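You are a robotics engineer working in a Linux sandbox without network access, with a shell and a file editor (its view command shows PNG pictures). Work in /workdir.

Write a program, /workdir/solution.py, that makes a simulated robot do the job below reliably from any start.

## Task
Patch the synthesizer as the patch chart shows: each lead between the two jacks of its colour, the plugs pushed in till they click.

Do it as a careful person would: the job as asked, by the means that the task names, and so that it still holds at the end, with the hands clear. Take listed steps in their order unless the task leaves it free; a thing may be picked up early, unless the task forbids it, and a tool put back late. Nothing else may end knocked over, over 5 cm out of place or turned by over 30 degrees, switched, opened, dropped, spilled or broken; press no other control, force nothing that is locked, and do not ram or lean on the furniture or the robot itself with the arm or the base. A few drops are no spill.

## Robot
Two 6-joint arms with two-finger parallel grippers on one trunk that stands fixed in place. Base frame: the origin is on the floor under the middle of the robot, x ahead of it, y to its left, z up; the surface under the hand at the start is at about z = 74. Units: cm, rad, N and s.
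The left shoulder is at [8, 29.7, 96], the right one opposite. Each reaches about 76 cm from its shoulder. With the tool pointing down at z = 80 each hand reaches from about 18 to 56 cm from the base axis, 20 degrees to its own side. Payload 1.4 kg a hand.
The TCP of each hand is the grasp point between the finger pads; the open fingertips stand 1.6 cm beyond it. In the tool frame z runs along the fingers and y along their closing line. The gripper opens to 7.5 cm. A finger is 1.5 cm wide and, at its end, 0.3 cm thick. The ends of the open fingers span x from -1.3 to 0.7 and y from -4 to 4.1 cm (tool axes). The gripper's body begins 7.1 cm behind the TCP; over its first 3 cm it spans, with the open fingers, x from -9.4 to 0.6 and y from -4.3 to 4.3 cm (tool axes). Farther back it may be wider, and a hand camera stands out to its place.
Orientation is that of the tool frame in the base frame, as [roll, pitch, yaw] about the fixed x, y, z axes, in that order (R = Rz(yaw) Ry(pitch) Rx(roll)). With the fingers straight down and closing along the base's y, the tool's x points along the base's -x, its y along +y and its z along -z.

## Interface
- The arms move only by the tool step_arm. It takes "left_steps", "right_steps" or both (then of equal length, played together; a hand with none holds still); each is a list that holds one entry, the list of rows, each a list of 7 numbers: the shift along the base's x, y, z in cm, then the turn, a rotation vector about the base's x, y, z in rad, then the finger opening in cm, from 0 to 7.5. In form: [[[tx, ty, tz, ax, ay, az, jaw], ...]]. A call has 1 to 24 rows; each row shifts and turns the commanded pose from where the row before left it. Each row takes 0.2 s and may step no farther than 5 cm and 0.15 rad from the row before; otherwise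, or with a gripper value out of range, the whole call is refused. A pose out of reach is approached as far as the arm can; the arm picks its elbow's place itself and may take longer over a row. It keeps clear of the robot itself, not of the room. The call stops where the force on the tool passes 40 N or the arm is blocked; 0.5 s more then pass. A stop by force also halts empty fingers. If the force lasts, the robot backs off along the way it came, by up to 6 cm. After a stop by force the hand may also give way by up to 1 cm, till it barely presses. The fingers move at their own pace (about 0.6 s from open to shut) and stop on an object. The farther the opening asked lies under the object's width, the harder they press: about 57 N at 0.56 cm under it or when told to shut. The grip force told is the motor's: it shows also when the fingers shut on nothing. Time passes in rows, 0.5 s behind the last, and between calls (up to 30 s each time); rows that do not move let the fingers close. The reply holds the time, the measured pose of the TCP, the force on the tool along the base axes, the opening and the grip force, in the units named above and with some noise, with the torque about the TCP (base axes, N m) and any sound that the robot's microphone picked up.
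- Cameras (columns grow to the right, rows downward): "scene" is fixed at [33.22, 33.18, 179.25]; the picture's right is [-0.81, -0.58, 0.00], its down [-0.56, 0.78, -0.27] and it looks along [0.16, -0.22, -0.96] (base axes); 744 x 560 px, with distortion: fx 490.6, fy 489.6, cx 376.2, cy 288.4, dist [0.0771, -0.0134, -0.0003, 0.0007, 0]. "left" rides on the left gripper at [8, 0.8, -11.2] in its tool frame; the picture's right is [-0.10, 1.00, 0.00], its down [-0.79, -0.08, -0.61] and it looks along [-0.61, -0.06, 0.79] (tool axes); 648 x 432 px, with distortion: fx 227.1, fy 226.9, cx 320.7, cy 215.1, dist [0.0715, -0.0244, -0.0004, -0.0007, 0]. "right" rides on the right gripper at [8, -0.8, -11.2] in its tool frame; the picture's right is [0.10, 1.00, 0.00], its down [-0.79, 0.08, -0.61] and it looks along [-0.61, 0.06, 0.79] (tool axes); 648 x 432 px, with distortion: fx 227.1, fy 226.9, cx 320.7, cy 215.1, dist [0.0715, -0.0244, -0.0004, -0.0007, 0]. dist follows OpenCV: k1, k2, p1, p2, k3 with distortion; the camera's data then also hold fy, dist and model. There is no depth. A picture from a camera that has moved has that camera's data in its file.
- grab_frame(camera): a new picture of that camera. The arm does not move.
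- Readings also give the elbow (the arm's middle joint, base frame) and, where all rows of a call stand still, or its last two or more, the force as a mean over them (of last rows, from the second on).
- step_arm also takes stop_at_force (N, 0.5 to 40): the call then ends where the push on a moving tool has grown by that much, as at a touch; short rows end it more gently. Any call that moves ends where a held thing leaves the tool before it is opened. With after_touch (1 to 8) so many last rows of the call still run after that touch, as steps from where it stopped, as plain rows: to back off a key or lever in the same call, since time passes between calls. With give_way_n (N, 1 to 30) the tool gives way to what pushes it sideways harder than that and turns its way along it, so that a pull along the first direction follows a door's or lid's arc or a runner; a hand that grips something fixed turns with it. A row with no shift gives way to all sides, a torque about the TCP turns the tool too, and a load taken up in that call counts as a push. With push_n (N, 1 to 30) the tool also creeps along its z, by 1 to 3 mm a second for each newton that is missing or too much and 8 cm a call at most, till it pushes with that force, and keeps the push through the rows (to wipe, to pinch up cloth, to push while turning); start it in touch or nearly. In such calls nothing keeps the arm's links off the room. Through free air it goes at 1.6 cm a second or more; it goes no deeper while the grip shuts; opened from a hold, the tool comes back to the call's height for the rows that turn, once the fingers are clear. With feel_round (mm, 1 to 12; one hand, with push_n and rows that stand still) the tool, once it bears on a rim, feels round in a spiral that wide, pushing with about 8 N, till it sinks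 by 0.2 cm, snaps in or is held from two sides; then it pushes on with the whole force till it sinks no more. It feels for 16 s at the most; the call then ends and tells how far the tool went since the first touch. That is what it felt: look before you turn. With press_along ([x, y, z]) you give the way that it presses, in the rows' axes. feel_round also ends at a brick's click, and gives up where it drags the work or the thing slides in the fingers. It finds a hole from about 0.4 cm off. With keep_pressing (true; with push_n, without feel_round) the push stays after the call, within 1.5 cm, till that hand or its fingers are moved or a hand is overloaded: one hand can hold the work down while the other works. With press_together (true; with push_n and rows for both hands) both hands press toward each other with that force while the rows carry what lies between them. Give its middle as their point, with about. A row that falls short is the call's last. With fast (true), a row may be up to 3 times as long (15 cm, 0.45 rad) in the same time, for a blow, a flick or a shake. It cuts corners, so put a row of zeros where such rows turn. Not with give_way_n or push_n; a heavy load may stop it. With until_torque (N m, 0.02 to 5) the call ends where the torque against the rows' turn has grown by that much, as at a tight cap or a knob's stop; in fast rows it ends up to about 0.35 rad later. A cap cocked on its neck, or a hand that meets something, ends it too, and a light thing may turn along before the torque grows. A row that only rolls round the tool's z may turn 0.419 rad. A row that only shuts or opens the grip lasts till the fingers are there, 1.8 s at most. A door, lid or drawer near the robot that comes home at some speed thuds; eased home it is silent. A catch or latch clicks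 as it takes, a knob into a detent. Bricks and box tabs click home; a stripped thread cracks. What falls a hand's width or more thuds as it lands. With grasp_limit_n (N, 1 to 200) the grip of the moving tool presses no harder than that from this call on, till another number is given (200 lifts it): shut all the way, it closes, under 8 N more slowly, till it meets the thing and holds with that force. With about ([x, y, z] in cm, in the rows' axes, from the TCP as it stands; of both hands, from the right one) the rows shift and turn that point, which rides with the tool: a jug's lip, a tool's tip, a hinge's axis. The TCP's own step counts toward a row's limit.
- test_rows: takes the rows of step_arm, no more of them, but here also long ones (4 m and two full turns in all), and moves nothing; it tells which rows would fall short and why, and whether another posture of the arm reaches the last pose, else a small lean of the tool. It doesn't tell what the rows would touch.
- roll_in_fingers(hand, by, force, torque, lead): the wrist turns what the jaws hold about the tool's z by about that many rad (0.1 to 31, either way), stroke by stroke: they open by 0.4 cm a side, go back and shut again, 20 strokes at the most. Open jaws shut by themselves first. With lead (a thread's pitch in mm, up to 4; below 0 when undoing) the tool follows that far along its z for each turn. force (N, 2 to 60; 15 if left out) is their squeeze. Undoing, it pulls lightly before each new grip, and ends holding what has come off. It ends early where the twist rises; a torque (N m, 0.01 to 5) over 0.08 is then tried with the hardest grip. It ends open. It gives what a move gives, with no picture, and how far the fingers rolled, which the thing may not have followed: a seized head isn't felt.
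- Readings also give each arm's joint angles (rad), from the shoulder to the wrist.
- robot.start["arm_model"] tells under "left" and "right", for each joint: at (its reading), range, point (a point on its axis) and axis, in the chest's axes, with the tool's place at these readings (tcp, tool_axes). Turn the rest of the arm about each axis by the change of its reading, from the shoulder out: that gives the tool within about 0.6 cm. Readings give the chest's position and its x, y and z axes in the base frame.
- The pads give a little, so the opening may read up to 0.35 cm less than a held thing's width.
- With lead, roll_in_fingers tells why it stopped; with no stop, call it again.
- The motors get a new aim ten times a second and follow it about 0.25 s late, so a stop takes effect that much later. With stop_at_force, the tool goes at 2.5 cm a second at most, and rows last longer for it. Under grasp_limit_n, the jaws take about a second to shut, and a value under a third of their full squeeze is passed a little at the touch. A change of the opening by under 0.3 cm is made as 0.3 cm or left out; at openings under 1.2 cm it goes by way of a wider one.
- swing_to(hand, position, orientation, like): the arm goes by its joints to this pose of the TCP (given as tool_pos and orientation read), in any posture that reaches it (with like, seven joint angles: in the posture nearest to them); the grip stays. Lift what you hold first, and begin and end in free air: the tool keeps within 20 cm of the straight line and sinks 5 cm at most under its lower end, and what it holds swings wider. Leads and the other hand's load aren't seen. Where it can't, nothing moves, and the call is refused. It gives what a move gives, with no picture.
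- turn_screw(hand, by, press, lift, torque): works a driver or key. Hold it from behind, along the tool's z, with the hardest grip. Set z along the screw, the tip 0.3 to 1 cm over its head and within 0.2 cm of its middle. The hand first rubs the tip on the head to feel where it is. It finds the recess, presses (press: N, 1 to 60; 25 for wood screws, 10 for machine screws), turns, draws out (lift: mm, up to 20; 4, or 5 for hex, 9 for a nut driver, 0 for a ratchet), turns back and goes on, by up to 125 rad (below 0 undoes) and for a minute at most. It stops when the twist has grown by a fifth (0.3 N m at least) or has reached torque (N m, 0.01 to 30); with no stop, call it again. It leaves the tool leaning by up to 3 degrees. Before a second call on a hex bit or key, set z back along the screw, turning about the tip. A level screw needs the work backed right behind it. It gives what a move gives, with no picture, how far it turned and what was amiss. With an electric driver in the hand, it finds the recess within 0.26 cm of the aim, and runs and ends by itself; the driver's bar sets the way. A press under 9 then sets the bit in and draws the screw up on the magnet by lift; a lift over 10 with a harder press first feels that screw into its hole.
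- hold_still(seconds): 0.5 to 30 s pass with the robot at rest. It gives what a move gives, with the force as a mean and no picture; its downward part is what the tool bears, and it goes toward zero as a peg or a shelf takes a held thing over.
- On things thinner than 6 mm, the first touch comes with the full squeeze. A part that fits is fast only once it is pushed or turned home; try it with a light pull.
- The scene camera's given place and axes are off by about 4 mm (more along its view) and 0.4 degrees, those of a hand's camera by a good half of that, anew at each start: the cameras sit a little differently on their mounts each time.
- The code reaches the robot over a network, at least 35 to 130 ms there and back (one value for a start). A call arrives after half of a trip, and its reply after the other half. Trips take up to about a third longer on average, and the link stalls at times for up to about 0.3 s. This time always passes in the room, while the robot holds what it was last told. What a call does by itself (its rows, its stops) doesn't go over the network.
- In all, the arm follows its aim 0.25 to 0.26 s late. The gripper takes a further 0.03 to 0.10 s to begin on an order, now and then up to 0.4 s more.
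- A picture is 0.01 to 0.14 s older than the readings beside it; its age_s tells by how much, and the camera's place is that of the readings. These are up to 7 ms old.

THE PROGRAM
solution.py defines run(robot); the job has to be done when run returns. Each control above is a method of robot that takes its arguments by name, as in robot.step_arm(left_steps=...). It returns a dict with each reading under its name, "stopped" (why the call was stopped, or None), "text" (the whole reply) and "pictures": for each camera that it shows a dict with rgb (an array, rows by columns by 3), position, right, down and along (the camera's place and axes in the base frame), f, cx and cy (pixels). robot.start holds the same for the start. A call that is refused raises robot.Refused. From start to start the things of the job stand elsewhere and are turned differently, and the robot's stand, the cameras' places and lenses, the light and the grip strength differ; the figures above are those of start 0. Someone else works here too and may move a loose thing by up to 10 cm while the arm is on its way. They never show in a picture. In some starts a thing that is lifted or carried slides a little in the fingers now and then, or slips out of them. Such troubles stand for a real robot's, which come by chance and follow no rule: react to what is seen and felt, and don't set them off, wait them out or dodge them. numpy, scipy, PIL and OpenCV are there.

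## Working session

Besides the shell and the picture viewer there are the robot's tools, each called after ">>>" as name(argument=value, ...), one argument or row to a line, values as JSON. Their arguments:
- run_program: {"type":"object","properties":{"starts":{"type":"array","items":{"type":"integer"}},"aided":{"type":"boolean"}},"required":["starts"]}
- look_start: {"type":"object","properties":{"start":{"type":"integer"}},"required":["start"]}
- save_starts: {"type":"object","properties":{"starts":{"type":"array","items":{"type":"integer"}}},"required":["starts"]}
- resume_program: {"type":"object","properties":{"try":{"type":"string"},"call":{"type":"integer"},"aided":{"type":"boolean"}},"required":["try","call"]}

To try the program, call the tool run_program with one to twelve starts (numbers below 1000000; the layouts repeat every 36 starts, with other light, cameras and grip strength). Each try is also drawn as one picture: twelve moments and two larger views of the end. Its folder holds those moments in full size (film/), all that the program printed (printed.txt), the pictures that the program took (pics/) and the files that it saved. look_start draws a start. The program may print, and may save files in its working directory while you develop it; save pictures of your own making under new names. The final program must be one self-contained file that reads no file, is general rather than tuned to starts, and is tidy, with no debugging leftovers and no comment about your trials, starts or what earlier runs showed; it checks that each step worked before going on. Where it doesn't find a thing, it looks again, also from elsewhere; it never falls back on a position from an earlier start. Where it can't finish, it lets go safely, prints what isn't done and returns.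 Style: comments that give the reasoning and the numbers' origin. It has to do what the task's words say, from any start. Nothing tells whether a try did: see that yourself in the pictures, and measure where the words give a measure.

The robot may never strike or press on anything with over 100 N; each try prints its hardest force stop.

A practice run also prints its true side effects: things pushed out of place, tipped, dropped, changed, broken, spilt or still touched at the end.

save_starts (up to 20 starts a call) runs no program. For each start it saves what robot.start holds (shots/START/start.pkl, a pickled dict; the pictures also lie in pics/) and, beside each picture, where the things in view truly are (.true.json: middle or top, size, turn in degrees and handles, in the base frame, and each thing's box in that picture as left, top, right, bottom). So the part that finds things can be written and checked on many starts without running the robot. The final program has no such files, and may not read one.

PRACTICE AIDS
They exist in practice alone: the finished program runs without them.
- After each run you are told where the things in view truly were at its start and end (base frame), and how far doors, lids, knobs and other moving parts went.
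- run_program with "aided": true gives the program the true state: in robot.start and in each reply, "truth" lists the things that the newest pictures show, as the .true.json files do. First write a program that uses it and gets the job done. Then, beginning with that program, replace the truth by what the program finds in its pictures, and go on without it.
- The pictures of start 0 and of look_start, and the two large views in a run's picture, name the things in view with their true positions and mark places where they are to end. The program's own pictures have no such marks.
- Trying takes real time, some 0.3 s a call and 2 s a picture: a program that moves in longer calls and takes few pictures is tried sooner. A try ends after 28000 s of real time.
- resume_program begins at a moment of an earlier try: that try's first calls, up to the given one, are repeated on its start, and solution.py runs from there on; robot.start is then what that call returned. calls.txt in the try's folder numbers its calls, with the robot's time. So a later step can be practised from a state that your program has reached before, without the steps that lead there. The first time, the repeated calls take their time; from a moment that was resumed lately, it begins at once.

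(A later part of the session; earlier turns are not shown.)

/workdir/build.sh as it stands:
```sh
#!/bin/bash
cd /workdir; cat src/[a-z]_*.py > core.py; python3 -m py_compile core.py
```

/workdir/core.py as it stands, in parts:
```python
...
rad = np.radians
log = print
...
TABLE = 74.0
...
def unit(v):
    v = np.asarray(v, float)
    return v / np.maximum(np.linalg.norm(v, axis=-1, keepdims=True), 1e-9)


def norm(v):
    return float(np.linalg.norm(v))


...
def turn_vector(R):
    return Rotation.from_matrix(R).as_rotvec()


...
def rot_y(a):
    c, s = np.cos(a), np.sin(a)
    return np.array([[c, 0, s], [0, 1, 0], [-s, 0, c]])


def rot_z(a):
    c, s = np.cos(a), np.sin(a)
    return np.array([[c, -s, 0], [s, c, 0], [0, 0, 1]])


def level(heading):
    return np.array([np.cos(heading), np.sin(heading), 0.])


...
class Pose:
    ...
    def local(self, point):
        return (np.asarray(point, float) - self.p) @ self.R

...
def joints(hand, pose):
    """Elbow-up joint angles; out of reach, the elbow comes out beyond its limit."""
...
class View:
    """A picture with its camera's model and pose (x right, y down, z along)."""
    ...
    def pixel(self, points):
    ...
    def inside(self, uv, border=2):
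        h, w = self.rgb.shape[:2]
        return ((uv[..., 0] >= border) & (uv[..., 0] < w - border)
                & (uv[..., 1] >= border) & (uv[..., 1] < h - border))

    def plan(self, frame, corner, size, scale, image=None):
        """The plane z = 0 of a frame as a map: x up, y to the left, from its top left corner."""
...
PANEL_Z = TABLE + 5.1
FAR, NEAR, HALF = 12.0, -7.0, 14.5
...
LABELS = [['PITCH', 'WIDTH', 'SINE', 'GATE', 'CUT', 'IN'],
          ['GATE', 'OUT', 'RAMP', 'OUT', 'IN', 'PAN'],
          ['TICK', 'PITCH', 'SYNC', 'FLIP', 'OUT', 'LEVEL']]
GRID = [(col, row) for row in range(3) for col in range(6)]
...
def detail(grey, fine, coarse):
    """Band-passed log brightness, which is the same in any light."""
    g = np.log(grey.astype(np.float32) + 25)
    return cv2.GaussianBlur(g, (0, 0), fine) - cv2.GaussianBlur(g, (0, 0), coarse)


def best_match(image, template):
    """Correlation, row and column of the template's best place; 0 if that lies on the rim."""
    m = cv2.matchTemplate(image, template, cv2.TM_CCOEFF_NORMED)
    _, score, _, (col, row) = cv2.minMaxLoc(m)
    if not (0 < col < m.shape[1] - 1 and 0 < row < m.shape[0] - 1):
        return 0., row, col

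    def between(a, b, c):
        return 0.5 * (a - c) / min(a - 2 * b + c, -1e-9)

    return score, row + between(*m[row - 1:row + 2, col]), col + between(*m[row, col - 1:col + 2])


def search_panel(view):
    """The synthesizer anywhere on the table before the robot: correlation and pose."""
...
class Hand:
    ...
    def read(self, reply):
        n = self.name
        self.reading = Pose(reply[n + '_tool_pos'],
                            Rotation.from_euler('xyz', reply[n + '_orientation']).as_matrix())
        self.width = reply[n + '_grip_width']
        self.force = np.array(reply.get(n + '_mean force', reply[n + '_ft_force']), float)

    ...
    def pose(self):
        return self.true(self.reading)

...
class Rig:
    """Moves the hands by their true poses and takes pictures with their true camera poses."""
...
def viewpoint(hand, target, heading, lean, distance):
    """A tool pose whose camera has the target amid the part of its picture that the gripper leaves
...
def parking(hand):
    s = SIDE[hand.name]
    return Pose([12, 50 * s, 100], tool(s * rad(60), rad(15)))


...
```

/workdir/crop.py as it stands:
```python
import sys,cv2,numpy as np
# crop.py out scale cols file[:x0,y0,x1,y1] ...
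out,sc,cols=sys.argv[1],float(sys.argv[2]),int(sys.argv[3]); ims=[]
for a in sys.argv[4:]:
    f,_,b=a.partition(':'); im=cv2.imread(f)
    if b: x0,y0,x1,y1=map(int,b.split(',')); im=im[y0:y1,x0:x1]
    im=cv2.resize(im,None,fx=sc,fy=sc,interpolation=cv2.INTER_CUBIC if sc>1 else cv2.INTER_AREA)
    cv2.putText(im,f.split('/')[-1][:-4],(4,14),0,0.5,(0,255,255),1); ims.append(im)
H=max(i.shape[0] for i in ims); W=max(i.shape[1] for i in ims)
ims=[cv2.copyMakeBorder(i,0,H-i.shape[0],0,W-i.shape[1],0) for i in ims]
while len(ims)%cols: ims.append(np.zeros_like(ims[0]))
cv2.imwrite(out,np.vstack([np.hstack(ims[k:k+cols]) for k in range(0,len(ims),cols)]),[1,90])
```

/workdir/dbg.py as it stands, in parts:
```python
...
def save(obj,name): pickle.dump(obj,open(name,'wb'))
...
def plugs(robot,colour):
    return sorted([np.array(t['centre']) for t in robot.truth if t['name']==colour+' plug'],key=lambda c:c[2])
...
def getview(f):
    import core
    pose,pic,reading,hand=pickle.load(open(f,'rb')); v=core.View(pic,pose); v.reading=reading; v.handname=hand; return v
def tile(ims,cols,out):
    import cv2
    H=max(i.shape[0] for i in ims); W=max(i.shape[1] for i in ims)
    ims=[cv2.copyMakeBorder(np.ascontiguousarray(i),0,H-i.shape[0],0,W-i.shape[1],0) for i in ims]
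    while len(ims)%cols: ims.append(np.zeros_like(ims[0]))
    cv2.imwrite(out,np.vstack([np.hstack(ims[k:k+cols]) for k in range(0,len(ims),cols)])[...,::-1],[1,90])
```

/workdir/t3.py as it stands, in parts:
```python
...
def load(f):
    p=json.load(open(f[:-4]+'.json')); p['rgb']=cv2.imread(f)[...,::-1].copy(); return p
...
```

View /workdir/v/a.jpg

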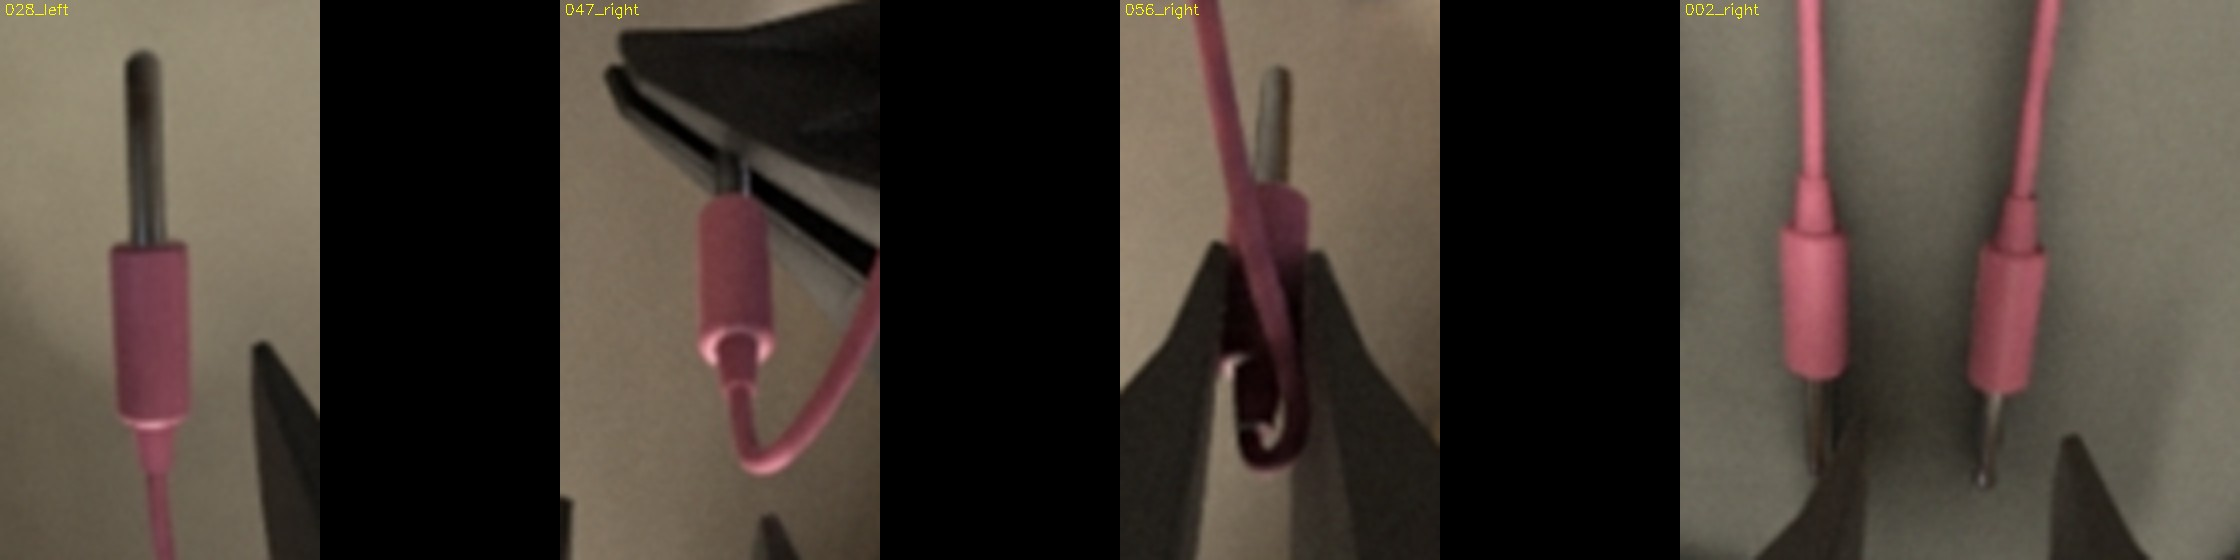

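```bash
cd /workdir && head -12 runs/019_start25/log.txt | cut -c1-150; cat > src/c_plug.py <<'E'


# ---------------------------------------------------------------- plugs in pictures
# Measured on close pictures: a pin 3 cm long and 0.6 thick, a barrel 3 cm long and 1.4 thick,
# then a tapered sleeve of 1.2 cm.

PIN_LENGTH, TO_MIDDLE, BARREL_RADIUS = 3.0, 4.5, 0.7

# Each lead's chroma (red against green, yellow against blue, in log units) beside the table's.
HUES = {'red': (0.70, 0.47), 'orange': (0.50, 0.80), 'yellow': (0.12, 0.97), 'green': (-0.45, 0.19),
        'blue': (-0.25, -0.61), 'purple': (0.30, -0.48), 'pink': (0.31, 0.02), 'white': (0.05, 0.04)}
TO_TONES = np.array([[1, 1, 1], [1, -1, 0], [1, 1, -2]]) / np.array([[3], [2 ** .5], [6 ** .5]])


class Plug:
    """A plug by the middle of its barrel and the way that its pin points."""

    def __init__(self, middle, way):
        self.middle, self.way = np.asarray(middle, float), unit(way)

    @property
    def tip(self):
        return self.middle + TO_MIDDLE * self.way

    def under(self, pose):
        return Plug(pose.at(self.middle), pose.R @ self.way)

    def frame(self, side):
        """Origin at the tip, z along the pin, y as near as may be to `side`."""
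        x = unit(np.cross(side, self.way))
        return Pose(self.tip, np.array([x, np.cross(self.way, x), self.way]).T)


def tones(rgb):
    """Log brightness and chroma."""
    return cv2.transform(np.log(rgb.astype(np.float32) + 10), TO_TONES)


def hue_of(chroma):
    return min(HUES, key=lambda name: norm(chroma - HUES[name]))


def likeness(tone, colour, ground, strict):
    """From 0 to 1, how much pixels look like the lead; ground is the tone of what lies behind."""
    chroma, hue = tone[..., 1:], np.array(HUES[colour], np.float32)
    if colour == 'white':
        pale = np.clip(2 - np.linalg.norm(chroma - hue, axis=-1) / (0.13 if strict else 0.2), 0, 1)
        return pale * np.clip((tone[..., 0] - ground) / 0.25, 0, 1)
    along = chroma @ hue / (hue @ hue)
    aside = np.abs(chroma @ np.array([-hue[1], hue[0]]) / (hue @ hue)) / np.maximum(along, 0.1)
    return np.clip(along / 0.3 - 1, 0, 1) * np.clip(2 - aside / (0.25 if strict else 0.45), 0, 1)


def probe_weights():
    """Points of a plug's outline and inside as mixes of the pixels of three places on its axis
    (0.3, 3 and 6 cm from the tip) and of steps of 1 cm aside, ahead and ahead as foreshortened."""
    def mix(s, aside=0., ahead=0., bulge=0., place=1.):
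        t = (s - 0.3) / 2.7 if s < 3 else (s - 3) / 3
        share = [1 - t, t, 0] if s < 3 else [0, 1 - t, t]
        return np.outer([place, aside, ahead, bulge], share).ravel()

    rim = [(0.3, 0, 0.3, 0, 0, 1)] * 2    # from the tip, aside, ahead, bulge, normal aside, normal ahead
    for k in (1, -1):
        rim += [(0.3, 0.21 * k, 0.21, 0, 0.7 * k, 0.7)]
        rim += [(s, 0.3 * k, 0, 0, k, 0) for s in (0.5, 1., 1.5, 2.1)]
        rim += [(3., a * k, 0, (0.49 - a * a) ** .5, 0.2 * k, 1) for a in (0.42, 0.52)]
        rim += [(s, 0.7 * k, 0, 0, k, 0) for s in (3.2, 3.6, 4.1, 4.6, 5.2, 5.8)]
        rim += [(6., a * k, 0, -(0.49 - a * a) ** .5, 0.2 * k, -1) for a in (0.52, 0.58)]
        rim += [(7., 0.32 * k, 0, 0, k, 0)]
    fill = [(s, a, 1) for s in (3.3, 4.1, 4.9, 5.7) for a in (-0.45, 0, 0.45)]
    fill += [(s, a, -1) for s in (3.3, 4.5, 5.7) for a in (-1.05, 1.05)]
    fill += [(1.8, a, -1) for a in (-0.5, 0, 0.5)] + [(7.2, a, -1) for a in (-0.7, 0.7)]
    return (np.array([r[0] for r in rim]), np.array([mix(*r[:4]) for r in rim]),
            np.array([mix(r[0], r[4], r[5], place=0) for r in rim]),
            np.array([f[0] for f in fill]), np.array([mix(*f[:2]) for f in fill]), np.array([f[2] for f in fill]))


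RIM_AT, RIM, RIM_NORMAL, FILL_AT, FILL, FILL_SIGN = probe_weights()


def probe(image, uv):
    uv = np.clip(uv, -9, 9999).astype(np.float32)
    return cv2.remap(image, uv[..., 0], uv[..., 1], cv2.INTER_LINEAR, borderMode=cv2.BORDER_REPLICATE)


class Sight:
    """Rates poses of a plug on one picture, by the edges along its outline and by its colour.
    `shown` is the stretch of the plug, in cm from its tip, that no fingers hide."""

    def __init__(self, view, colour, near, shown=(0, 8), strict=False):
        self.view = view
        self.scale = view.f[0] / max(view.pose.local(near)[2], 3)
        self.tone = tones(cv2.GaussianBlur(view.rgb, (0, 0), 0.6)) - np.float32([0, *view.grey])
        self.sharp = self.tone * np.float32([1, 1.3, 1.3])
        self.soft = cv2.GaussianBlur(self.sharp, (0, 0), max(0.6, 0.12 * self.scale))
        ring = near + 3 * np.array([view.pose.R @ level(a) for a in np.arange(0, 6.2, 0.2)])
        ground = np.percentile(probe(self.tone, view.pixel(ring[None]))[0, :, 0], 60)
        self.like = likeness(self.tone, colour, ground, strict).astype(np.float32)
        self.rim = (RIM_AT >= shown[0]) & (RIM_AT <= shown[1])
        self.fill = (FILL_AT >= shown[0]) & (FILL_AT <= shown[1])

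    def anchors(self, middles, ways):
        axis = middles[:, None] + ways[:, None] * (TO_MIDDLE - np.array([0.3, 3., 6.]))[:, None]
        ray = unit(axis - self.view.pose.p)
        aside = unit(np.cross(ways[:, None], ray))
        at, right, ahead = self.view.pixel(np.stack([axis, axis + 0.5 * aside, axis + 0.5 * np.cross(ray, aside)]))
        slant = np.abs((ray * ways[:, None]).sum(-1, keepdims=True))
        return np.concatenate([at, 2 * (right - at), 2 * (ahead - at), 2 * (ahead - at) * slant], 1)

    def parts(self, middles, ways, fine=True):
        anchors = self.anchors(middles, ways)
        reach = max(0.9 / self.scale, 0.07) if fine else max(1.2 / self.scale, 0.2)
        image = self.sharp if fine else self.soft
        inner, outer = (probe(image, (RIM + k * reach * RIM_NORMAL)[self.rim] @ anchors) for k in (-1, 1))
        edges = np.sqrt(np.minimum(np.linalg.norm(inner - outer, axis=-1), 0.7))
        like, sign = probe(self.like, FILL[self.fill] @ anchors), FILL_SIGN[self.fill]
        return edges, like[:, sign > 0].mean(1) - like[:, sign < 0].mean(1)

    def rate(self, middles, ways, fine=True):
        edges, colour = self.parts(middles, ways, fine)
        return edges.mean(1) + 0.5 * colour

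    def chroma(self, plug):
        uv = FILL[FILL_SIGN > 0] @ self.anchors(plug.middle[None], plug.way[None])
        return np.median(probe(self.tone, uv)[0, :, 1:], 0)


def doubts(shift, lean, axes=np.eye(3)):
    """Standard deviations of a plug's middle (cm) and way (rad) along the columns of `axes`."""
    return np.block([[axes * shift, np.zeros((3, 3))], [np.zeros((3, 3)), axes * lean]])


def fit_plug(sights, guess, doubt, tries=5000):
    """The plug's pose that suits all sights and the guess best, and its mean rating. Many poses
    are drawn round the guess; the best are then mixed, which follows the long ridge in depth."""
    rng = np.random.default_rng(0)

    def poses(z):
        x = z @ doubt.T
        return guess.middle + x[:, :3], unit(guess.way + x[:, 3:])

    def merit(z, fine):
        return sum(sight.rate(*poses(z), fine) for sight in sights) - 0.006 * (z ** 2).sum(1)

    z = rng.normal(size=(tries, 6)) * 1.2
    jitter = np.array([0.3] * 3 + [0.1] * 3) / np.maximum(np.linalg.norm(doubt, axis=0), [0.3] * 3 + [0.1] * 3)
    for k in range(16):
        best = z[np.argsort(-merit(z, k > 4))[:40 if k < 6 else 20]]
        a, b, c = best[rng.integers(len(best), size=(3, 400))]
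        z = np.vstack([best, a + (b - c) * rng.uniform(0, 0.9, (400, 1))
                       + rng.normal(size=(400, 6)) * jitter * 0.75 ** k])
    middle, way = poses(best[:5].mean(0, keepdims=True))
    return Plug(middle[0], way[0]), float(np.mean([sight.rate(middle, way)[0] for sight in sights]))
E
cat > src/d_table.py <<'E'


# ---------------------------------------------------------------- leads on the table

LYING = TABLE + BARREL_RADIUS


def table_chroma(view, panel):
    """The chroma of the bare table beside the synthesizer: the camera's white balance."""
    x, y = np.mgrid[-14:16:0.5, -30:30:0.5]
    beside = (np.abs(y) > HALF + 1) | (x < NEAR - 1)
    uv = view.pixel(panel.at(np.stack([x[beside], y[beside], np.full(beside.sum(), TABLE - PANEL_Z)], -1)))
    tone = probe(tones(cv2.GaussianBlur(view.rgb, (0, 0), 1)), uv[view.inside(uv)][None])[0]
    tone = tone[tone[:, 0] > np.percentile(tone[:, 0], 60) - 0.5]    # not the fingers, not the floor
    return np.median(tone[:, 1:], 0)


def lying_plugs(view, colour, centre, size, height=LYING):
    """Plugs of that colour that lie level within a square round the centre: (rating, plug), best first."""
    scale, corner = 4, centre[:2] + size / 2
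    ground = Pose([0, 0, height], np.eye(3))
    soft = cv2.GaussianBlur(view.rgb, (0, 0), 0.6)
    tone = tones(view.plan(ground, corner, (size, size), scale, soft)) - np.float32([0, *view.grey])
    around = cv2.medianBlur(np.uint8(tone[..., 0] * 45), 21).astype(np.float32) / 45
    like = likeness(tone, colour, around, True).astype(np.float32)
    blob = cv2.GaussianBlur(like, (0, 0), 0.45 * scale) - cv2.GaussianBlur(like, (0, 0), 1.5 * scale)
    rows, cols = np.nonzero((blob == cv2.dilate(blob, np.ones((7, 7)))) & (blob > 0.25))
    found = []
    for k in np.argsort(-blob[rows, cols])[:12]:
        spot = np.r_[corner - (np.array([rows[k], cols[k]]) + .5) / scale, height]
        if any(norm(spot - plug.middle) < 1.7 for _, plug in found):
            continue
        sight = Sight(view, colour, spot, strict=True)
        ways = np.repeat([level(a) for a in np.arange(32) * np.pi / 16], 7, 0)
        middles = spot + ways * np.tile(np.linspace(-1.2, 1.2, 7), 32)[:, None]
        rating = sight.rate(middles, ways, False)
        if rating.max() > 0.55:
            best = np.argmax(rating)
            plug, rating = fit_plug([sight], Plug(middles[best], ways[best]),
                                    doubts([0.4, 0.4, 0], [0.2, 0.2, 0]), 300)
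            if hue_of(sight.chroma(plug)) == colour:
                found.append((rating, plug))
    return sorted(found, key=lambda pair: -pair[0])
E
./build.sh; cat >> dbg.py <<'E'
def draw(im,view,plug,k=1,col=(0,255,255),off=(0,0)):
    import core,cv2
    s=object.__new__(core.Sight); s.view=view
    for u in (core.RIM@s.anchors(plug.middle[None],plug.way[None]))[0]:
        cv2.circle(im,tuple(int(round(x)) for x in ((u-off+.5)*k-.5)*16),8 if k<2 else 14,col,-1,cv2.LINE_AA,4)
def zoom(view,plugs,text='',half=50,k=3):
    import cv2
    c=np.clip(view.pixel(plugs[0].middle+plugs[0].way*0.9),half,np.array(view.rgb.shape[1::-1])-half).astype(int)-half
    im=cv2.resize(view.rgb[c[1]:c[1]+2*half,c[0]:c[0]+2*half],None,fx=k,fy=k,interpolation=cv2.INTER_CUBIC)
    for p,col in zip(plugs,[(0,255,255),(255,255,0),(255,0,0)]): draw(im,view,p,k,col,c)
    cv2.putText(im,text,(3,12),0,0.42,(255,255,0),1); return im
E
cat > t10.py <<'E'
from dbg import *
from core import *
import glob
ks=sorted(int(f.split('/')[1].split('_')[0]) for f in glob.glob('data/*_chart.view'))
S={c:[] for c in HUES}; R={}
t=time.time()
for k in ks[::int(sys.argv[1])]:
    panel=pickle.load(open(f'cal{k}.pkl','rb'))[0]
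    for n in ('scene','left0','left1','right0','right1'):
        v=getview(f'data/{k}_{n}.view'); v.grey=table_chroma(v,panel); out=[]
        for c in HUES:
            f=lying_plugs(v,c,np.array([46,panel.p[1]]),84); R[k,n,c]=f
            out.append(c[0]+':'+','.join('%d'%(100*r) for r,p in f))
            for r,p in f[:2]:
                if r>0.85: S[c].append(Sight(v,c,p.middle).chroma(p))
        if k<3: print(k,n,v.grey,*out)
print(time.time()-t)
for c,a in S.items():
    if a: print(c,len(a),np.median(a,0),np.percentile(a,5,0),np.percentile(a,95,0))
save(R,'data/found.pkl')
E
python3 t10.py 1
```

```text
  #1 3.8 l:[11.94, 50.03, 99.93] F[1.1, 0.4, 0.5] w2.02 r:[12.07, -49.91, 99.97] F[0.4, 0.7, -2.2] w2.0  
  #2 grab_frame {'camera': 'scene'}
  #3 8.8 l:[34.0, 8.01, 101.9] F[-3.1, 1.7, -2.1] w2.02  
  #4 grab_frame {'camera': 'left'}
  #5 13.8 l:[12.1, 49.94, 100.01] F[1.3, 1.0, 1.7] w2.02  
panel 0.7735273241996765
  #6 grab_frame {'camera': 'scene'}
  #7 17.1 l:[9.76, 21.61, 95.52] F[-0.5, -1.5, 2.4] w2.02  {'left hand out of reach, approached as far as the arm can': "row 13 (row 13: the arm would
  #8 grab_frame {'camera': 'left'}
  #9 18.5 l:[9.76, 21.62, 95.52] F[1.1, -0.7, 0.6] w2.02  {'left hand out of reach, approached as far as the arm can': "row 2 (row 2: the arm would me
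  #10 grab_frame {'camera': 'left'}
  #11 22.3 l:[12.17, 49.91, 100.09] F[-0.2, -1.5, 0.0] w2.02  
0 scene [0.02 0.1 ] r:119,118,94,91 o:115,113,89,87,86,84,80,76,65,64,60 y:114,114,81 g:115,114,86,85,81 b:113,112,92,88 p:105,103,91,80,79 p:105,104,84,62 w:111,110,99,98,96,92,92,91,91,84,79,76
0 left0 [0.01 0.08] r:117,114 o:92,80,78,74,71,57,56,55,51 y:117,113 g:103,100 b:117,111,97 p:104,89 p:107,105,57 w:105,88,85,82,82,80,79,79,78,75,72,68
0 left1 [0.   0.08] r:119,101 o:113,111,90,86,72,57,55,54 y:120,111 g:106,102,94 b:86 p:107,106,88 p:88 w:106,96,91,85,79,76,72,71,67,60
0 right0 [0.02 0.11] r:113,107,105 o:116,115,93,86,81,78,76,69,68 y:117,113 g:101,100 b:112,110,85,82 p:101,101,93 p:101,100,93,91,57,57 w:104,81,79,77,77,73,71,68,66,62,59,52
0 right1 [0.02 0.11] r:119,116,102 o:118,117,98,94 y: g:104,100 b:86,84 p:106,105,97 p:102,93,82 w:105,97,76,75,74,70,58,55
1 scene [0.06 0.15] r:113,112,91,87 o:116,114,92,91,87,79,75,75,72,72,72 y:111,109,81 g:104,100,81,77 b:111,111,86,85,77,74,74 p:107,107,79,72 p:95,95,76,75,73,69 w:104,100,97,88,87,84,81,68,63,60
1 left0 [0.04 0.12] r:113,110,108,107 o:106,106,86 y:122,120,105 g:114,106,105,103,96 b:118,117,87,70,70 p:107,106,93 p:93 w:94,90,85,79,75,75,74,64,64,61
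1 left1 [0.04 0.12] r:114,109 o:114,114,82 y:106,104,64 g:105,105,104,96 b:87 p:112,111 p:93 w:100,94,85,82,78,76,72,72,67,64
1 right0 [0.05 0.13] r:120,119,119,78 o:121,114,94,85,65,61 y:119,117,110 g:113,112,100,94,88 b:124,124,89,88,85,82 p:108,105,96 p:106,105,96,87,73 w:104,87,85,80,80,77,77,75,65,63,57
1 right1 [0.04 0.13] r:121,121,96,92 o:120,119,92,88,80,80,68 y:121,99,69 g:116,112,102,97,93,91,90 b:90,79,75 p:115,115,96 p:93 w:103,96,90,88,85,78,67,66,64,61
2 scene [0.03 0.1 ] r:120,120,98,93,89 o:125,116,91,90,90,74,70,68,65,63,61 y:122,120,91,85,81 g:110,109,89,87,82 b:117,115,93,93,82,80,79 p:115,114,86,83 p:104,103,97,84,82,82,61,56 w:110,109,109,92,92,89,87,87,84,73,71
2 left0 [0.01 0.09] r:112,111 o:106,96,76,69,63,56 y:113,113 g:102,98,94 b:111,110,99,86 p:99,97,81 p:101,97,90,56 w:104,101,81,81,80,80,77,72,69,67
2 left1 [0.01 0.09] r:116,113,110,100,99 o:116,111,106,98 y:119,97,84 g:102,96,95,90,87 b:82 p:105,103,100 p:93 w:104,97,86,84,80,78,73,72,68,58
2 right0 [0.05 0.14] r:116,108 o:117,111,80,72,61,59,58,56,53 y:107,107,104 g:101,99,98,93,93 b:113,107,91,79,77 p:97,95 p:102,102,62,61,61 w:109,107,101,89,85,83,81,74,72,61
2 right1 [0.06 0.15] r:120,120,117,108,95 o:118,114,95 y:106,100 g:108,108,104,103,90,90,88 b:93,80,78 p:103,100,91 p:106,88 w:101,82,77,71,71,69,68,64,63,61,54
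146.29713439941406
red 155 [0.67 0.46] [0.55 0.37] [0.78 0.55]
orange 152 [0.4  0.72] [0.33 0.52] [0.43 0.91]
yellow 143 [0.12 0.87] [0.1  0.66] [0.14 1.13]
green 157 [-0.39  0.17] [-0.46  0.14] [-0.31  0.2 ]
blue 129 [-0.23 -0.62] [-0.3  -0.73] [-0.11 -0.42]
purple 160 [ 0.27 -0.37] [ 0.22 -0.43] [ 0.33 -0.3 ]
pink 121 [0.33 0.02] [0.24 0.  ] [0.37 0.04]
white 147 [0.03 0.04] [ 0.   -0.01] [0.04 0.09]
```

```bash
cd /workdir && grep -m1 -o "row 13.*" runs/019_start25/log.txt | cut -c1-300; python3 - <<'E'
from dbg import *
from core import *
# chart plane from two calibrated views by photo-consistency
a,b=getview('data/2_scene.view'),getview('data/2_chart.view')
panel=pickle.load(open('cal2.pkl','rb'))[0]; print(panel.p)
def cp(x,yaw,t): return Pose([x,panel.p[1],74],rot_z(yaw)@rot_y(-t))
def sc(x,yaw,t,s=3):
    A,B=[detail(v.plan(cp(x,yaw,t),(22,16),(20,32),s)[...,1],0.8,4) for v in (a,b)]
    return np.corrcoef(A.ravel(),B.ravel())[0,1]
best=max((sc(x,rad(y),rad(t),2),x,y,t) for x in np.arange(54,72,1.) for y in range(-20,21,3) for t in range(40,80,4)); print(best)
from scipy.optimize import minimize
r=minimize(lambda p:-sc(p[0],rad(p[1]),rad(p[2]),4),best[1:],method='Nelder-Mead'); print(r.x,r.fun)
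im=a.plan(cp(r.x[0],rad(r.x[1]),rad(r.x[2])),(34,26),(36,52),20)
for i in range(0,53,2): cv2.putText(im,str(26-i),(i*20-4,10),0,0.35,(255,255,0)); cv2.line(im,(i*20,12),(i*20,20),(255,255,0))
for i in range(0,37,2): cv2.putText(im,str(34-i),(10,i*20+4),0,0.35,(255,255,0)); cv2.line(im,(0,i*20),(8,i*20),(255,255,0))
tile([im],1,'v/a.jpg')
E
```

```text
row 13 (row 13: the arm would meet the robot's body; short by 1.3 cm and 0.07 rad)"}
[41.62 -0.93 78.86]
(np.float64(0.8035211287466199), np.float64(64.0), 10, 60)
[64.16  8.19 59.54] -0.8176713501710363
```

View /workdir/v/a.jpg

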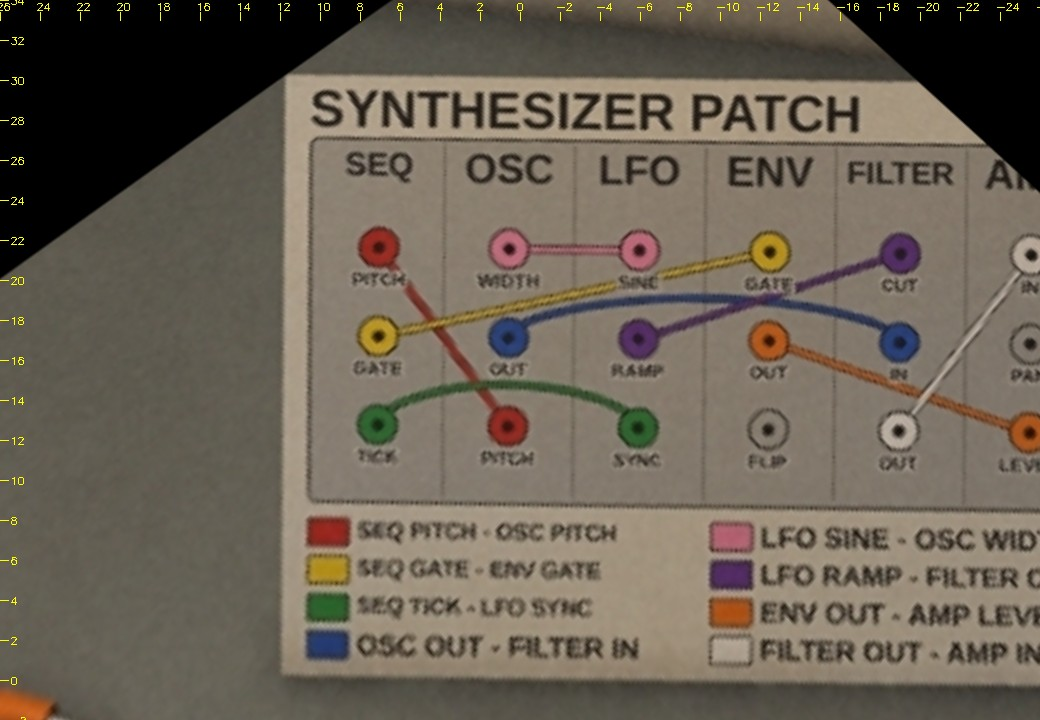

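```bash
cd /workdir && cat > src/d_chart.py <<'E'


# ---------------------------------------------------------------- the chart
# Chart frame: origin amid the card's lower edge, x up the card, y to the left. As measured on
# rectified pictures, the card is 30 by 42 cm, leans at 60 degrees and draws the jacks as discs
# of 2 cm, 6.52 by 4.45 cm apart.

CARD_TOP, CARD_HALF, CARD_LEAN = 30., 21., rad(60)


def disc_place(jack):
    return np.array([17.1 + 4.45 * (1 - jack[1]), 6.52 * (2.5 - jack[0]), 0.])


def chart_drawing(scale):
    """The card without its colours: a grey field in columns, the discs' rims and holes, the key."""
    k = 20
    image = np.full((int((CARD_TOP + 2) * k), int((2 * CARD_HALF + 2) * k)), 125, np.uint8)

    def box(x0, x1, y0, y1, grey):
        cv2.rectangle(image, px(x0, y0), px(x1, y1), grey, -1)

    def px(x, y):
        return int(round((CARD_HALF + 1 - y) * k - .5)), int(round((CARD_TOP + 1 - x) * k - .5))

    box(0, CARD_TOP, -CARD_HALF, CARD_HALF, 200)
    box(27.6, 29.4, -7.8, 19.6, 110)
    box(8.9, 27.1, -19.7, 19.7, 160)
    for x in (1.7, 3.6, 5.45, 7.3):
        for y in (18.85, -1.25):
            box(x - 0.7, x + 0.7, y - 1, y + 1, 100)
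            box(x - 0.45, x + 0.45, y - 15, y - 1.5, 120)
    for col, row in GRID:
        x, y, _ = disc_place((col, row))
        word = 0.3 * len(LABELS[row][col])
        cv2.circle(image, px(x, y), k, 100, -1)
        cv2.circle(image, px(x, y), int(0.35 * k), 40, -1)
        box(x - 1.95, x - 1.3, y - word, y + word, 110)
        if row == 0:
            box(24.9, 26.1, y - 2.1, y + 2.1, 100)
    return cv2.resize(image, None, fx=scale / k, fy=scale / k, interpolation=cv2.INTER_AREA)


def search_chart(view, panel):
    """The chart behind the synthesizer: correlation and pose."""
    grey = cv2.GaussianBlur(cv2.cvtColor(view.rgb, cv2.COLOR_RGB2GRAY), (0, 0), 0.7)

    def trial(foot, yaw, scale, template):
        frame = Pose(foot, rot_z(yaw) @ rot_y(-CARD_LEAN))
        image = view.plan(frame, (CARD_TOP + 3.5, CARD_HALF + 21), (CARD_TOP + 7, 2 * CARD_HALF + 42), scale, grey)
        score, row, col = best_match(detail(image, 0.6, 1.5 * scale), template)
        return score, yaw, Pose(frame.at([2.5 - row / scale, 20 - col / scale, 0]), frame.R)

    template = detail(chart_drawing(2), 0.7, 3)
    best = max((trial([x, panel.p[1], TABLE], yaw, 2, template) for x in np.arange(panel.p[0] + 10, 82, 2)
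                for yaw in rad(np.arange(-32, 33, 4))), key=lambda found: found[0])
    template = detail(chart_drawing(4), 0.8, 6)
    for step in (1, 0.5, 0.25):
        _, yaw, pose = best
        best = max((trial([pose.p[0] + dx * step, pose.p[1], TABLE], yaw + rad(dy) * step, 4, template)
                    for dx in (-1, 0, 1) for dy in (-2, 0, 2)), key=lambda found: found[0])
    return best[0], best[2]


def read_chart(view, chart):
    """{colour: its two jacks}, or None unless each colour on the card marks just two discs."""
    tone = tones(view.rgb)
    ring = np.array([0.62 * level(a) for a in np.arange(16) * np.pi / 8])
    marked = {}
    for jack in GRID:
        uv = view.pixel(chart.at(disc_place(jack) + np.vstack([ring, 2.6 * ring])))
        if not view.inside(uv).all():
            return None
        inner, outer = probe(tone, uv[None])[0].reshape(2, -1, 3)
        # The grey field round a disc is its white balance; unused discs are grey, too.
        disc = np.median(inner, 0) - np.percentile(outer, [70, 50, 50], axis=0).diagonal()
        colour = hue_of(disc[1:] + HUES['white'])
        if colour != 'white' or disc[0] > 0.05:
            marked.setdefault(colour, []).append(jack)
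        if DEBUG: DEBUG.append((jack,colour,disc))
    return marked if marked and all(len(jacks) == 2 for jacks in marked.values()) else None
DEBUG=[]
E
./build.sh; cat > t11.py <<'E'
from dbg import *
from core import *
import glob,core
ks=sorted(int(f.split('/')[1].split('_')[0]) for f in glob.glob('data/*_chart.view'))
CH=dict(red=((0,0),(1,2)),yellow=((0,1),(3,0)),green=((0,2),(2,2)),blue=((1,1),(4,1)),pink=((1,0),(2,0)),purple=((2,1),(4,0)),orange=((3,1),(5,2)),white=((5,0),(4,2)))
T={j:c for c,js in CH.items() for j in js}; S={}
t=time.time()
for k in ks:
    panel=pickle.load(open(f'cal{k}.pkl','rb'))[0]; out=[]
    for n in ('scene','chart'):
        v=getview(f'data/{k}_{n}.view'); s,c=search_chart(v,panel); core.DEBUG[:]=[0]; m=read_chart(v,c)
        ok=m is not None and all(sorted(m.get(a,[]))==sorted(b) for a,b in CH.items())
        out+=['%.2f'%s,c.p,'%.0f'%np.degrees(np.arctan2(-c.R[0,1],c.R[1,1])),'ok' if ok else 'none' if m is None else 'WRONG']
        if s>0.5:
            for j,col,d in core.DEBUG[1:]: S.setdefault(T.get(j,'none'),[]).append(d)
    print(k,panel.p,*out)
    save(c,f'data/{k}_chartpose.pkl')
print(time.time()-t)
for c,a in S.items(): print(c,len(a),np.median(a,0),np.min(a,0),np.max(a,0))
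E
python3 t11.py; python3 - <<'E'
from dbg import *
from core import *
class R: pass
robot=R(); robot.start=pickle.load(open('shots/25/start.pkl','rb')); rig=Rig(robot); h=rig.hands['left']
p=viewpoint(h,np.array([41.5,-13,79.1]),0,5,33); print(p.p,joints('left',p),joints('left',parking(h)))
E
sed -n 7,9p runs/019_start25/calls.txt | cut -c1-300
```

```text
0 [46.16  0.68 79.24] 0.70 [70.25 12.16 74.51] -17 ok 0.54 [70.38 12.32 74.26] -16 ok
1 [ 42.46 -17.87  78.9 ] 0.72 [ 66.21 -22.68  74.47] 14 ok 0.55 [ 66.64 -23.25  73.99] 14 ok
2 [41.62 -0.93 78.86] 0.56 [65.26 -9.97 74.27] 8 ok 0.57 [ 65.51 -10.12  73.8 ] 7 ok
3 [47.02 -1.34 78.99] 0.43 [65.78 -0.88 74.31] -0 ok 0.55 [66.07 -1.41 74.  ] -0 ok
4 [45.25 -4.57 78.95] 0.47 [71.71  2.06 74.72] -0 ok 0.52 [71.97  1.76 74.2 ] 0 ok
5 [50.25  4.47 79.09] 0.73 [76.04 11.   74.26] 6 ok 0.50 [76.01 11.17 74.22] 6 ok
6 [44.39 -2.45 79.17] 0.71 [ 70.31 -13.32  74.71] 8 ok 0.56 [ 70.28 -13.72  74.47] 7 ok
7 [38.2  -2.28 79.14] 0.61 [66.74 -8.54 74.28] -0 ok 0.52 [67.14 -9.2  74.25] -1 ok
8 [47.6  -5.36 78.92] 0.57 [ 71.32 -15.16  74.53] 16 ok 0.57 [ 71.72 -15.56  74.02] 16 ok
9 [39.45  5.45 79.08] 0.71 [61.16 -6.64 74.69] 8 ok 0.54 [61.58 -6.42 74.27] 8 ok
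10 [ 44.82 -12.19  79.07] 0.43 [67.62 -6.09 74.61] -18 none 0.50 [67.87 -7.24 74.39] -18 ok
11 [44.04  4.85 79.09] 0.72 [67.   13.18 74.38] 15 ok 0.53 [67.1  13.47 74.25] 15 ok
17 [39.97 -6.25 78.78] 0.73 [63.36  5.19 74.43] 4 ok 0.53 [63.74  5.27 73.99] 4 ok
21 [ 39.9  -10.97  78.85] 0.45 [ 64.93 -19.46  74.42] -17 none 0.56 [ 65.19 -20.68  74.01] -17 ok
30 [45.04 -9.12 79.  ] 0.71 [62.65  3.2  74.17] -8 ok 0.55 [62.78  2.79 74.24] -8 ok
34 [ 48.59 -17.84  79.12] 0.70 [ 71.79 -13.94  74.57] -4 ok 0.56 [ 72.11 -14.16  74.38] -4 ok
12.543864488601685
red 54 [-0.62  0.63  0.41] [-0.65  0.5   0.31] [-0.56  0.71  0.48]
pink 54 [ 0.05  0.25 -0.01] [-0.05  0.18 -0.04] [0.09 0.31 0.  ]
yellow 54 [-0.12  0.08  0.71] [-0.22  0.02  0.55] [-0.06  0.1   1.02]
purple 54 [-0.48  0.25 -0.38] [-0.54  0.18 -0.45] [-0.43  0.3  -0.29]
white 54 [ 0.29 -0.01 -0.02] [ 0.06 -0.06 -0.08] [ 0.35  0.   -0.  ]
blue 54 [-0.51 -0.23 -0.6 ] [-0.55 -0.29 -0.7 ] [-0.48 -0.16 -0.49]
orange 54 [-0.33  0.34  0.65] [-0.39  0.24  0.48] [-0.29  0.41  0.89]
none 54 [ 0.   -0.   -0.01] [-0.09 -0.01 -0.02] [ 0.03  0.   -0.  ]
green 54 [-0.6  -0.42  0.14] [-0.63 -0.49  0.12] [-0.57 -0.34  0.16]
[ 34.78  -6.07 101.15] [0.9  0.67 0.8  1.32 1.58 0.02] [-1.28 -0.31  1.99  1.2   1.51 -0.23]
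7 17.1 s step_arm
8 17.2 s grab_frame
9 18.5 s step_arm
```

```bash
cd /workdir && cat >> dbg.py <<'E'
def loadpic(f):
    import json,cv2
    p=json.load(open(f[:-4]+'.json')); p['rgb']=cv2.imread(f)[...,::-1].copy(); return p
E
python3 - <<'E'
from dbg import *
from core import *
for f in ('002_scene','004_left'):
    v=View(loadpic(f'runs/019_start25/pics/{f}.png')); s,p=search_panel(v); print(s,p.p,np.degrees(turn_vector(p.R)))
E
python3 crop.py v/a.jpg 0.7 2 runs/019_start25/pics/002_scene.png runs/019_start25/pics/004_left.png
```

```text
0.48426762223243713 [ 40.49 -13.03  79.1 ] [0. 0. 4.]
0.7735273241996765 [ 6.54 21.08 79.1 ] [ 0.  0. 26.]
```

View /workdir/v/a.jpg

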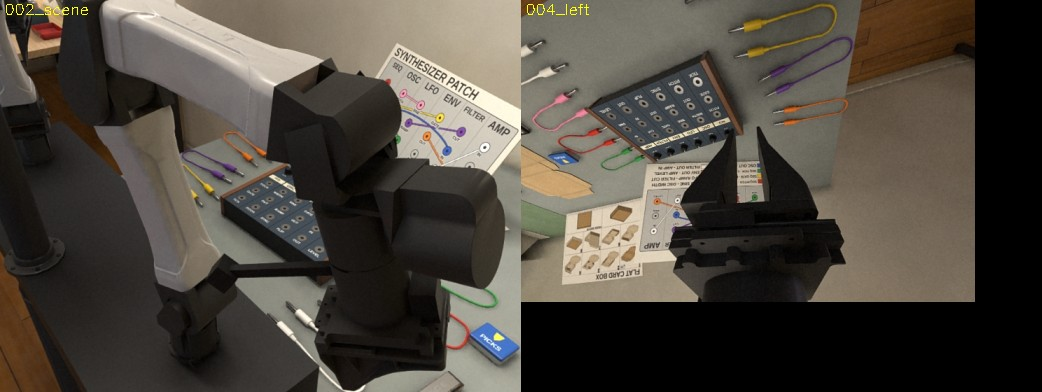

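```bash
cd /workdir && python3 - <<'E'
import re
s=open('src/b_panel.py').read()
s=s.replace('''    m = cv2.matchTemplate(image, template, cv2.TM_CCOEFF_NORMED)
''','''    grain = 0.01 * (np.indices(image.shape).sum(0) % 2)    # so that a blank area matches nothing
    m = cv2.matchTemplate(np.float32(image + grain), template, cv2.TM_CCOEFF_NORMED)
''')
open('src/b_panel.py','w').write(s)
s=open('src/d_chart.py').read()
s=s.replace("        if DEBUG: DEBUG.append((jack,colour,disc))\n","").replace("DEBUG=[]\n","").replace("disc[0] > 0.05","disc[0] > 0.045")
open('src/d_chart.py','w').write(s)
s=open('src/c_plug.py').read()
s=s.replace("""{'red': (0.70, 0.47), 'orange': (0.50, 0.80), 'yellow': (0.12, 0.97), 'green': (-0.45, 0.19),
        'blue': (-0.25, -0.61), 'purple': (0.30, -0.48), 'pink': (0.31, 0.02), 'white': (0.05, 0.04)}""",
"""{'red': (0.67, 0.46), 'orange': (0.40, 0.74), 'yellow': (0.12, 0.87), 'green': (-0.39, 0.17),
        'blue': (-0.23, -0.60), 'purple': (0.27, -0.37), 'pink': (0.33, 0.02), 'white': (0.03, 0.04)}""")
s=s.replace("""for a in (-0.45, 0, 0.45)]
""","""for a in (-0.45, 0, 0.45)] + [(6.7, 0, 1), (7.3, 0, 1)]
""")
s=s.replace("""    fill += [(1.8, a, -1) for a in (-0.5, 0, 0.5)] + [(7.2, a, -1) for a in (-0.7, 0.7)]""","""    fill += [(s, 0, -1) for s in (0.8, 1.4, 2.)] + [(7.2, a, -1) for a in (-0.7, 0.7)]""")
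open('src/c_plug.py','w').write(s)
s=open('src/d_table.py').read()
i=s.index('def lying_plugs')
s=s[:i]+'''def outlines(view, panel, chart):
    """A mask of the pixels that the synthesizer and the chart take up."""
    mask = np.zeros(view.rgb.shape[:2], np.uint8)
    case = [panel.at([x, y, z]) for x in (NEAR, FAR) for y in (-HALF, HALF) for z in (0, TABLE - PANEL_Z)]
    card = [chart.at([x, y, 0]) for x in (0, CARD_TOP) for y in (-CARD_HALF, CARD_HALF)]
    for corners in (np.array(case), np.array(card)):
        edges = np.array([a + (b - a) * t for a in corners for b in corners for t in (0, 0.17, 0.33, 0.5)])
        edges = edges[view.pose.local(edges)[:, 2] > 3]
        if len(edges):
            cv2.fillConvexPoly(mask, cv2.convexHull(np.int32(view.pixel(edges))), 1)
    return mask


def lying_plugs(view, colour, centre, size, hidden, height=LYING):
    """Plugs of that colour that lie level within a square round the centre: (rating, plug), best first."""
    scale, corner = 4, centre[:2] + size / 2
    ground = Pose([0, 0, height], np.eye(3))
    soft = cv2.GaussianBlur(view.rgb, (0, 0), 0.6)
    tone = tones(view.plan(ground, corner, (size, size), scale, soft)) - np.float32([0, *view.grey])
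    around = cv2.medianBlur(np.uint8(np.clip(tone * 40 + [0, 128, 128], 0, 255)), 21)
    around = (around.astype(np.float32) - np.float32([0, 128, 128])) / 40
    like = likeness(tone, colour, around[..., 0], True).astype(np.float32)
    blob = cv2.GaussianBlur(like, (0, 0), 0.45 * scale) - cv2.GaussianBlur(like, (0, 0), 1.5 * scale)
    blob *= view.plan(ground, corner, (size, size), scale, 1 - hidden)
    rows, cols = np.nonzero((blob == cv2.dilate(blob, np.ones((7, 7)))) & (blob > 0.25))
    found, sight = [], None
    for k in np.argsort(-blob[rows, cols])[:10]:
        spot = np.r_[corner - (np.array([rows[k], cols[k]]) + .5) / scale, height]
        if any(norm(spot - plug.middle) < 1.9 for _, plug in found):
            continue
        sight = Sight(view, colour, spot, strict=True)
        ways = np.repeat([level(a) for a in np.arange(32) * np.pi / 16], 7, 0)
        middles = spot + ways * np.tile(np.linspace(-1.2, 1.2, 7), 32)[:, None]
        rating = sight.rate(middles, ways, False)
        if rating.max() > 0.6:
            best = np.argmax(rating)
            plug, rating = fit_plug([sight], Plug(middles[best], ways[best]),
                                    doubts([0.4, 0.4, 0], [0.2, 0.2, 0]), 300)
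            # Floorboards and cardboard have a colour of their own; the table has none.
            rating -= np.clip(norm(around[rows[k], cols[k], 1:]) - 0.15, 0, 0.2)
            if hue_of(sight.chroma(plug)) == colour and view.inside(view.pixel(plug.tip)):
                found.append((rating, plug))
    return sorted(found, key=lambda pair: -pair[0])
'''
open('src/d_table.py','w').write(s)
E
./build.sh; cat > t10.py <<'E'
from dbg import *
from core import *
import glob
ks=sorted(int(f.split('/')[1].split('_')[0]) for f in glob.glob('data/*_chart.view'))
R={}; bad=[]; good=[]; T={}
t=time.time()
for k in ks[::int(sys.argv[1])]:
    panel=pickle.load(open(f'cal{k}.pkl','rb'))[0]; chart=pickle.load(open(f'data/{k}_chartpose.pkl','rb')); V={}
    for n in ('scene','left0','left1','right0','right1'):
        V[n]=v=getview(f'data/{k}_{n}.view'); v.grey=table_chroma(v,panel); m=outlines(v,panel,chart)
        for c in HUES: R[k,n,c]=lying_plugs(v,c,np.array([46,panel.p[1]]),84,m)
    for c in HUES:
        A=sorted([(r,p,n) for n in V for r,p in R[k,n,c]],key=lambda a:-a[0])
        B=sorted(A,key=lambda a:-a[0]-0.1*min(3,sum(norm(a[1].middle-b[1].middle)<1 for b in A)))
        a=B[0][1]; b=next((x[1] for x in B if 2<norm(x[1].middle-a.middle)<7),a); T[k,c]=(a,b)
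        for r,p,n in A:
            ok=any(norm(p.middle-q.middle)<1.2 and p.way@q.way>0.9 for q in (a,b))
            (good if ok else bad).append((r,k,n,c,zoom(V[n],[p],f'{k}{n} {c} {r:.2f}',35,2.6)))
print(time.time()-t)
for c in HUES: print(c,np.percentile([g[0] for g in good if g[3]==c],[0,10,50,100]),np.sort([g[0] for g in bad if g[3]==c])[::-1][:10])
bad.sort(key=lambda a:-a[0]); good.sort(key=lambda a:a[0])
tile([b[4] for b in bad[:24]]+[g[4] for g in good[:8]],8,'v/a.jpg')
save(T,'data/found.pkl')
E
python3 t10.py 1
```

```text
104.85046696662903
red [0.84 1.05 1.17 1.25] [1.22 1.22 1.21 1.21 1.21 1.2  1.19 1.18 1.18 1.18]
orange [0.79 1.06 1.15 1.27] [1.21 1.2  1.19 1.19 1.19 1.19 1.19 1.18 1.17 1.17]
yellow [0.95 1.11 1.18 1.25] [1.22 1.21 1.2  1.15 1.15 1.14 1.13 1.11 1.04 1.04]
green [0.79 1.01 1.09 1.17] [1.16 1.15 1.14 1.14 1.14 1.13 1.13 1.13 1.13 1.12]
blue [0.96 1.09 1.15 1.25] [1.18 1.17 1.15 1.15 1.02 1.02 1.01 1.01 1.   0.96]
purple [0.82 1.01 1.07 1.17] [1.13 1.12 1.12 1.12 1.12 1.11 1.11 1.1  1.1  1.09]
pink [0.74 0.96 1.03 1.13] [1.09 1.06 1.05 1.03 1.02 1.01 0.97 0.96 0.96 0.95]
white [0.64 0.91 1.04 1.11] [1.05 1.04 1.03 1.02 1.02 1.02 1.01 1.01 1.   1.  ]
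```

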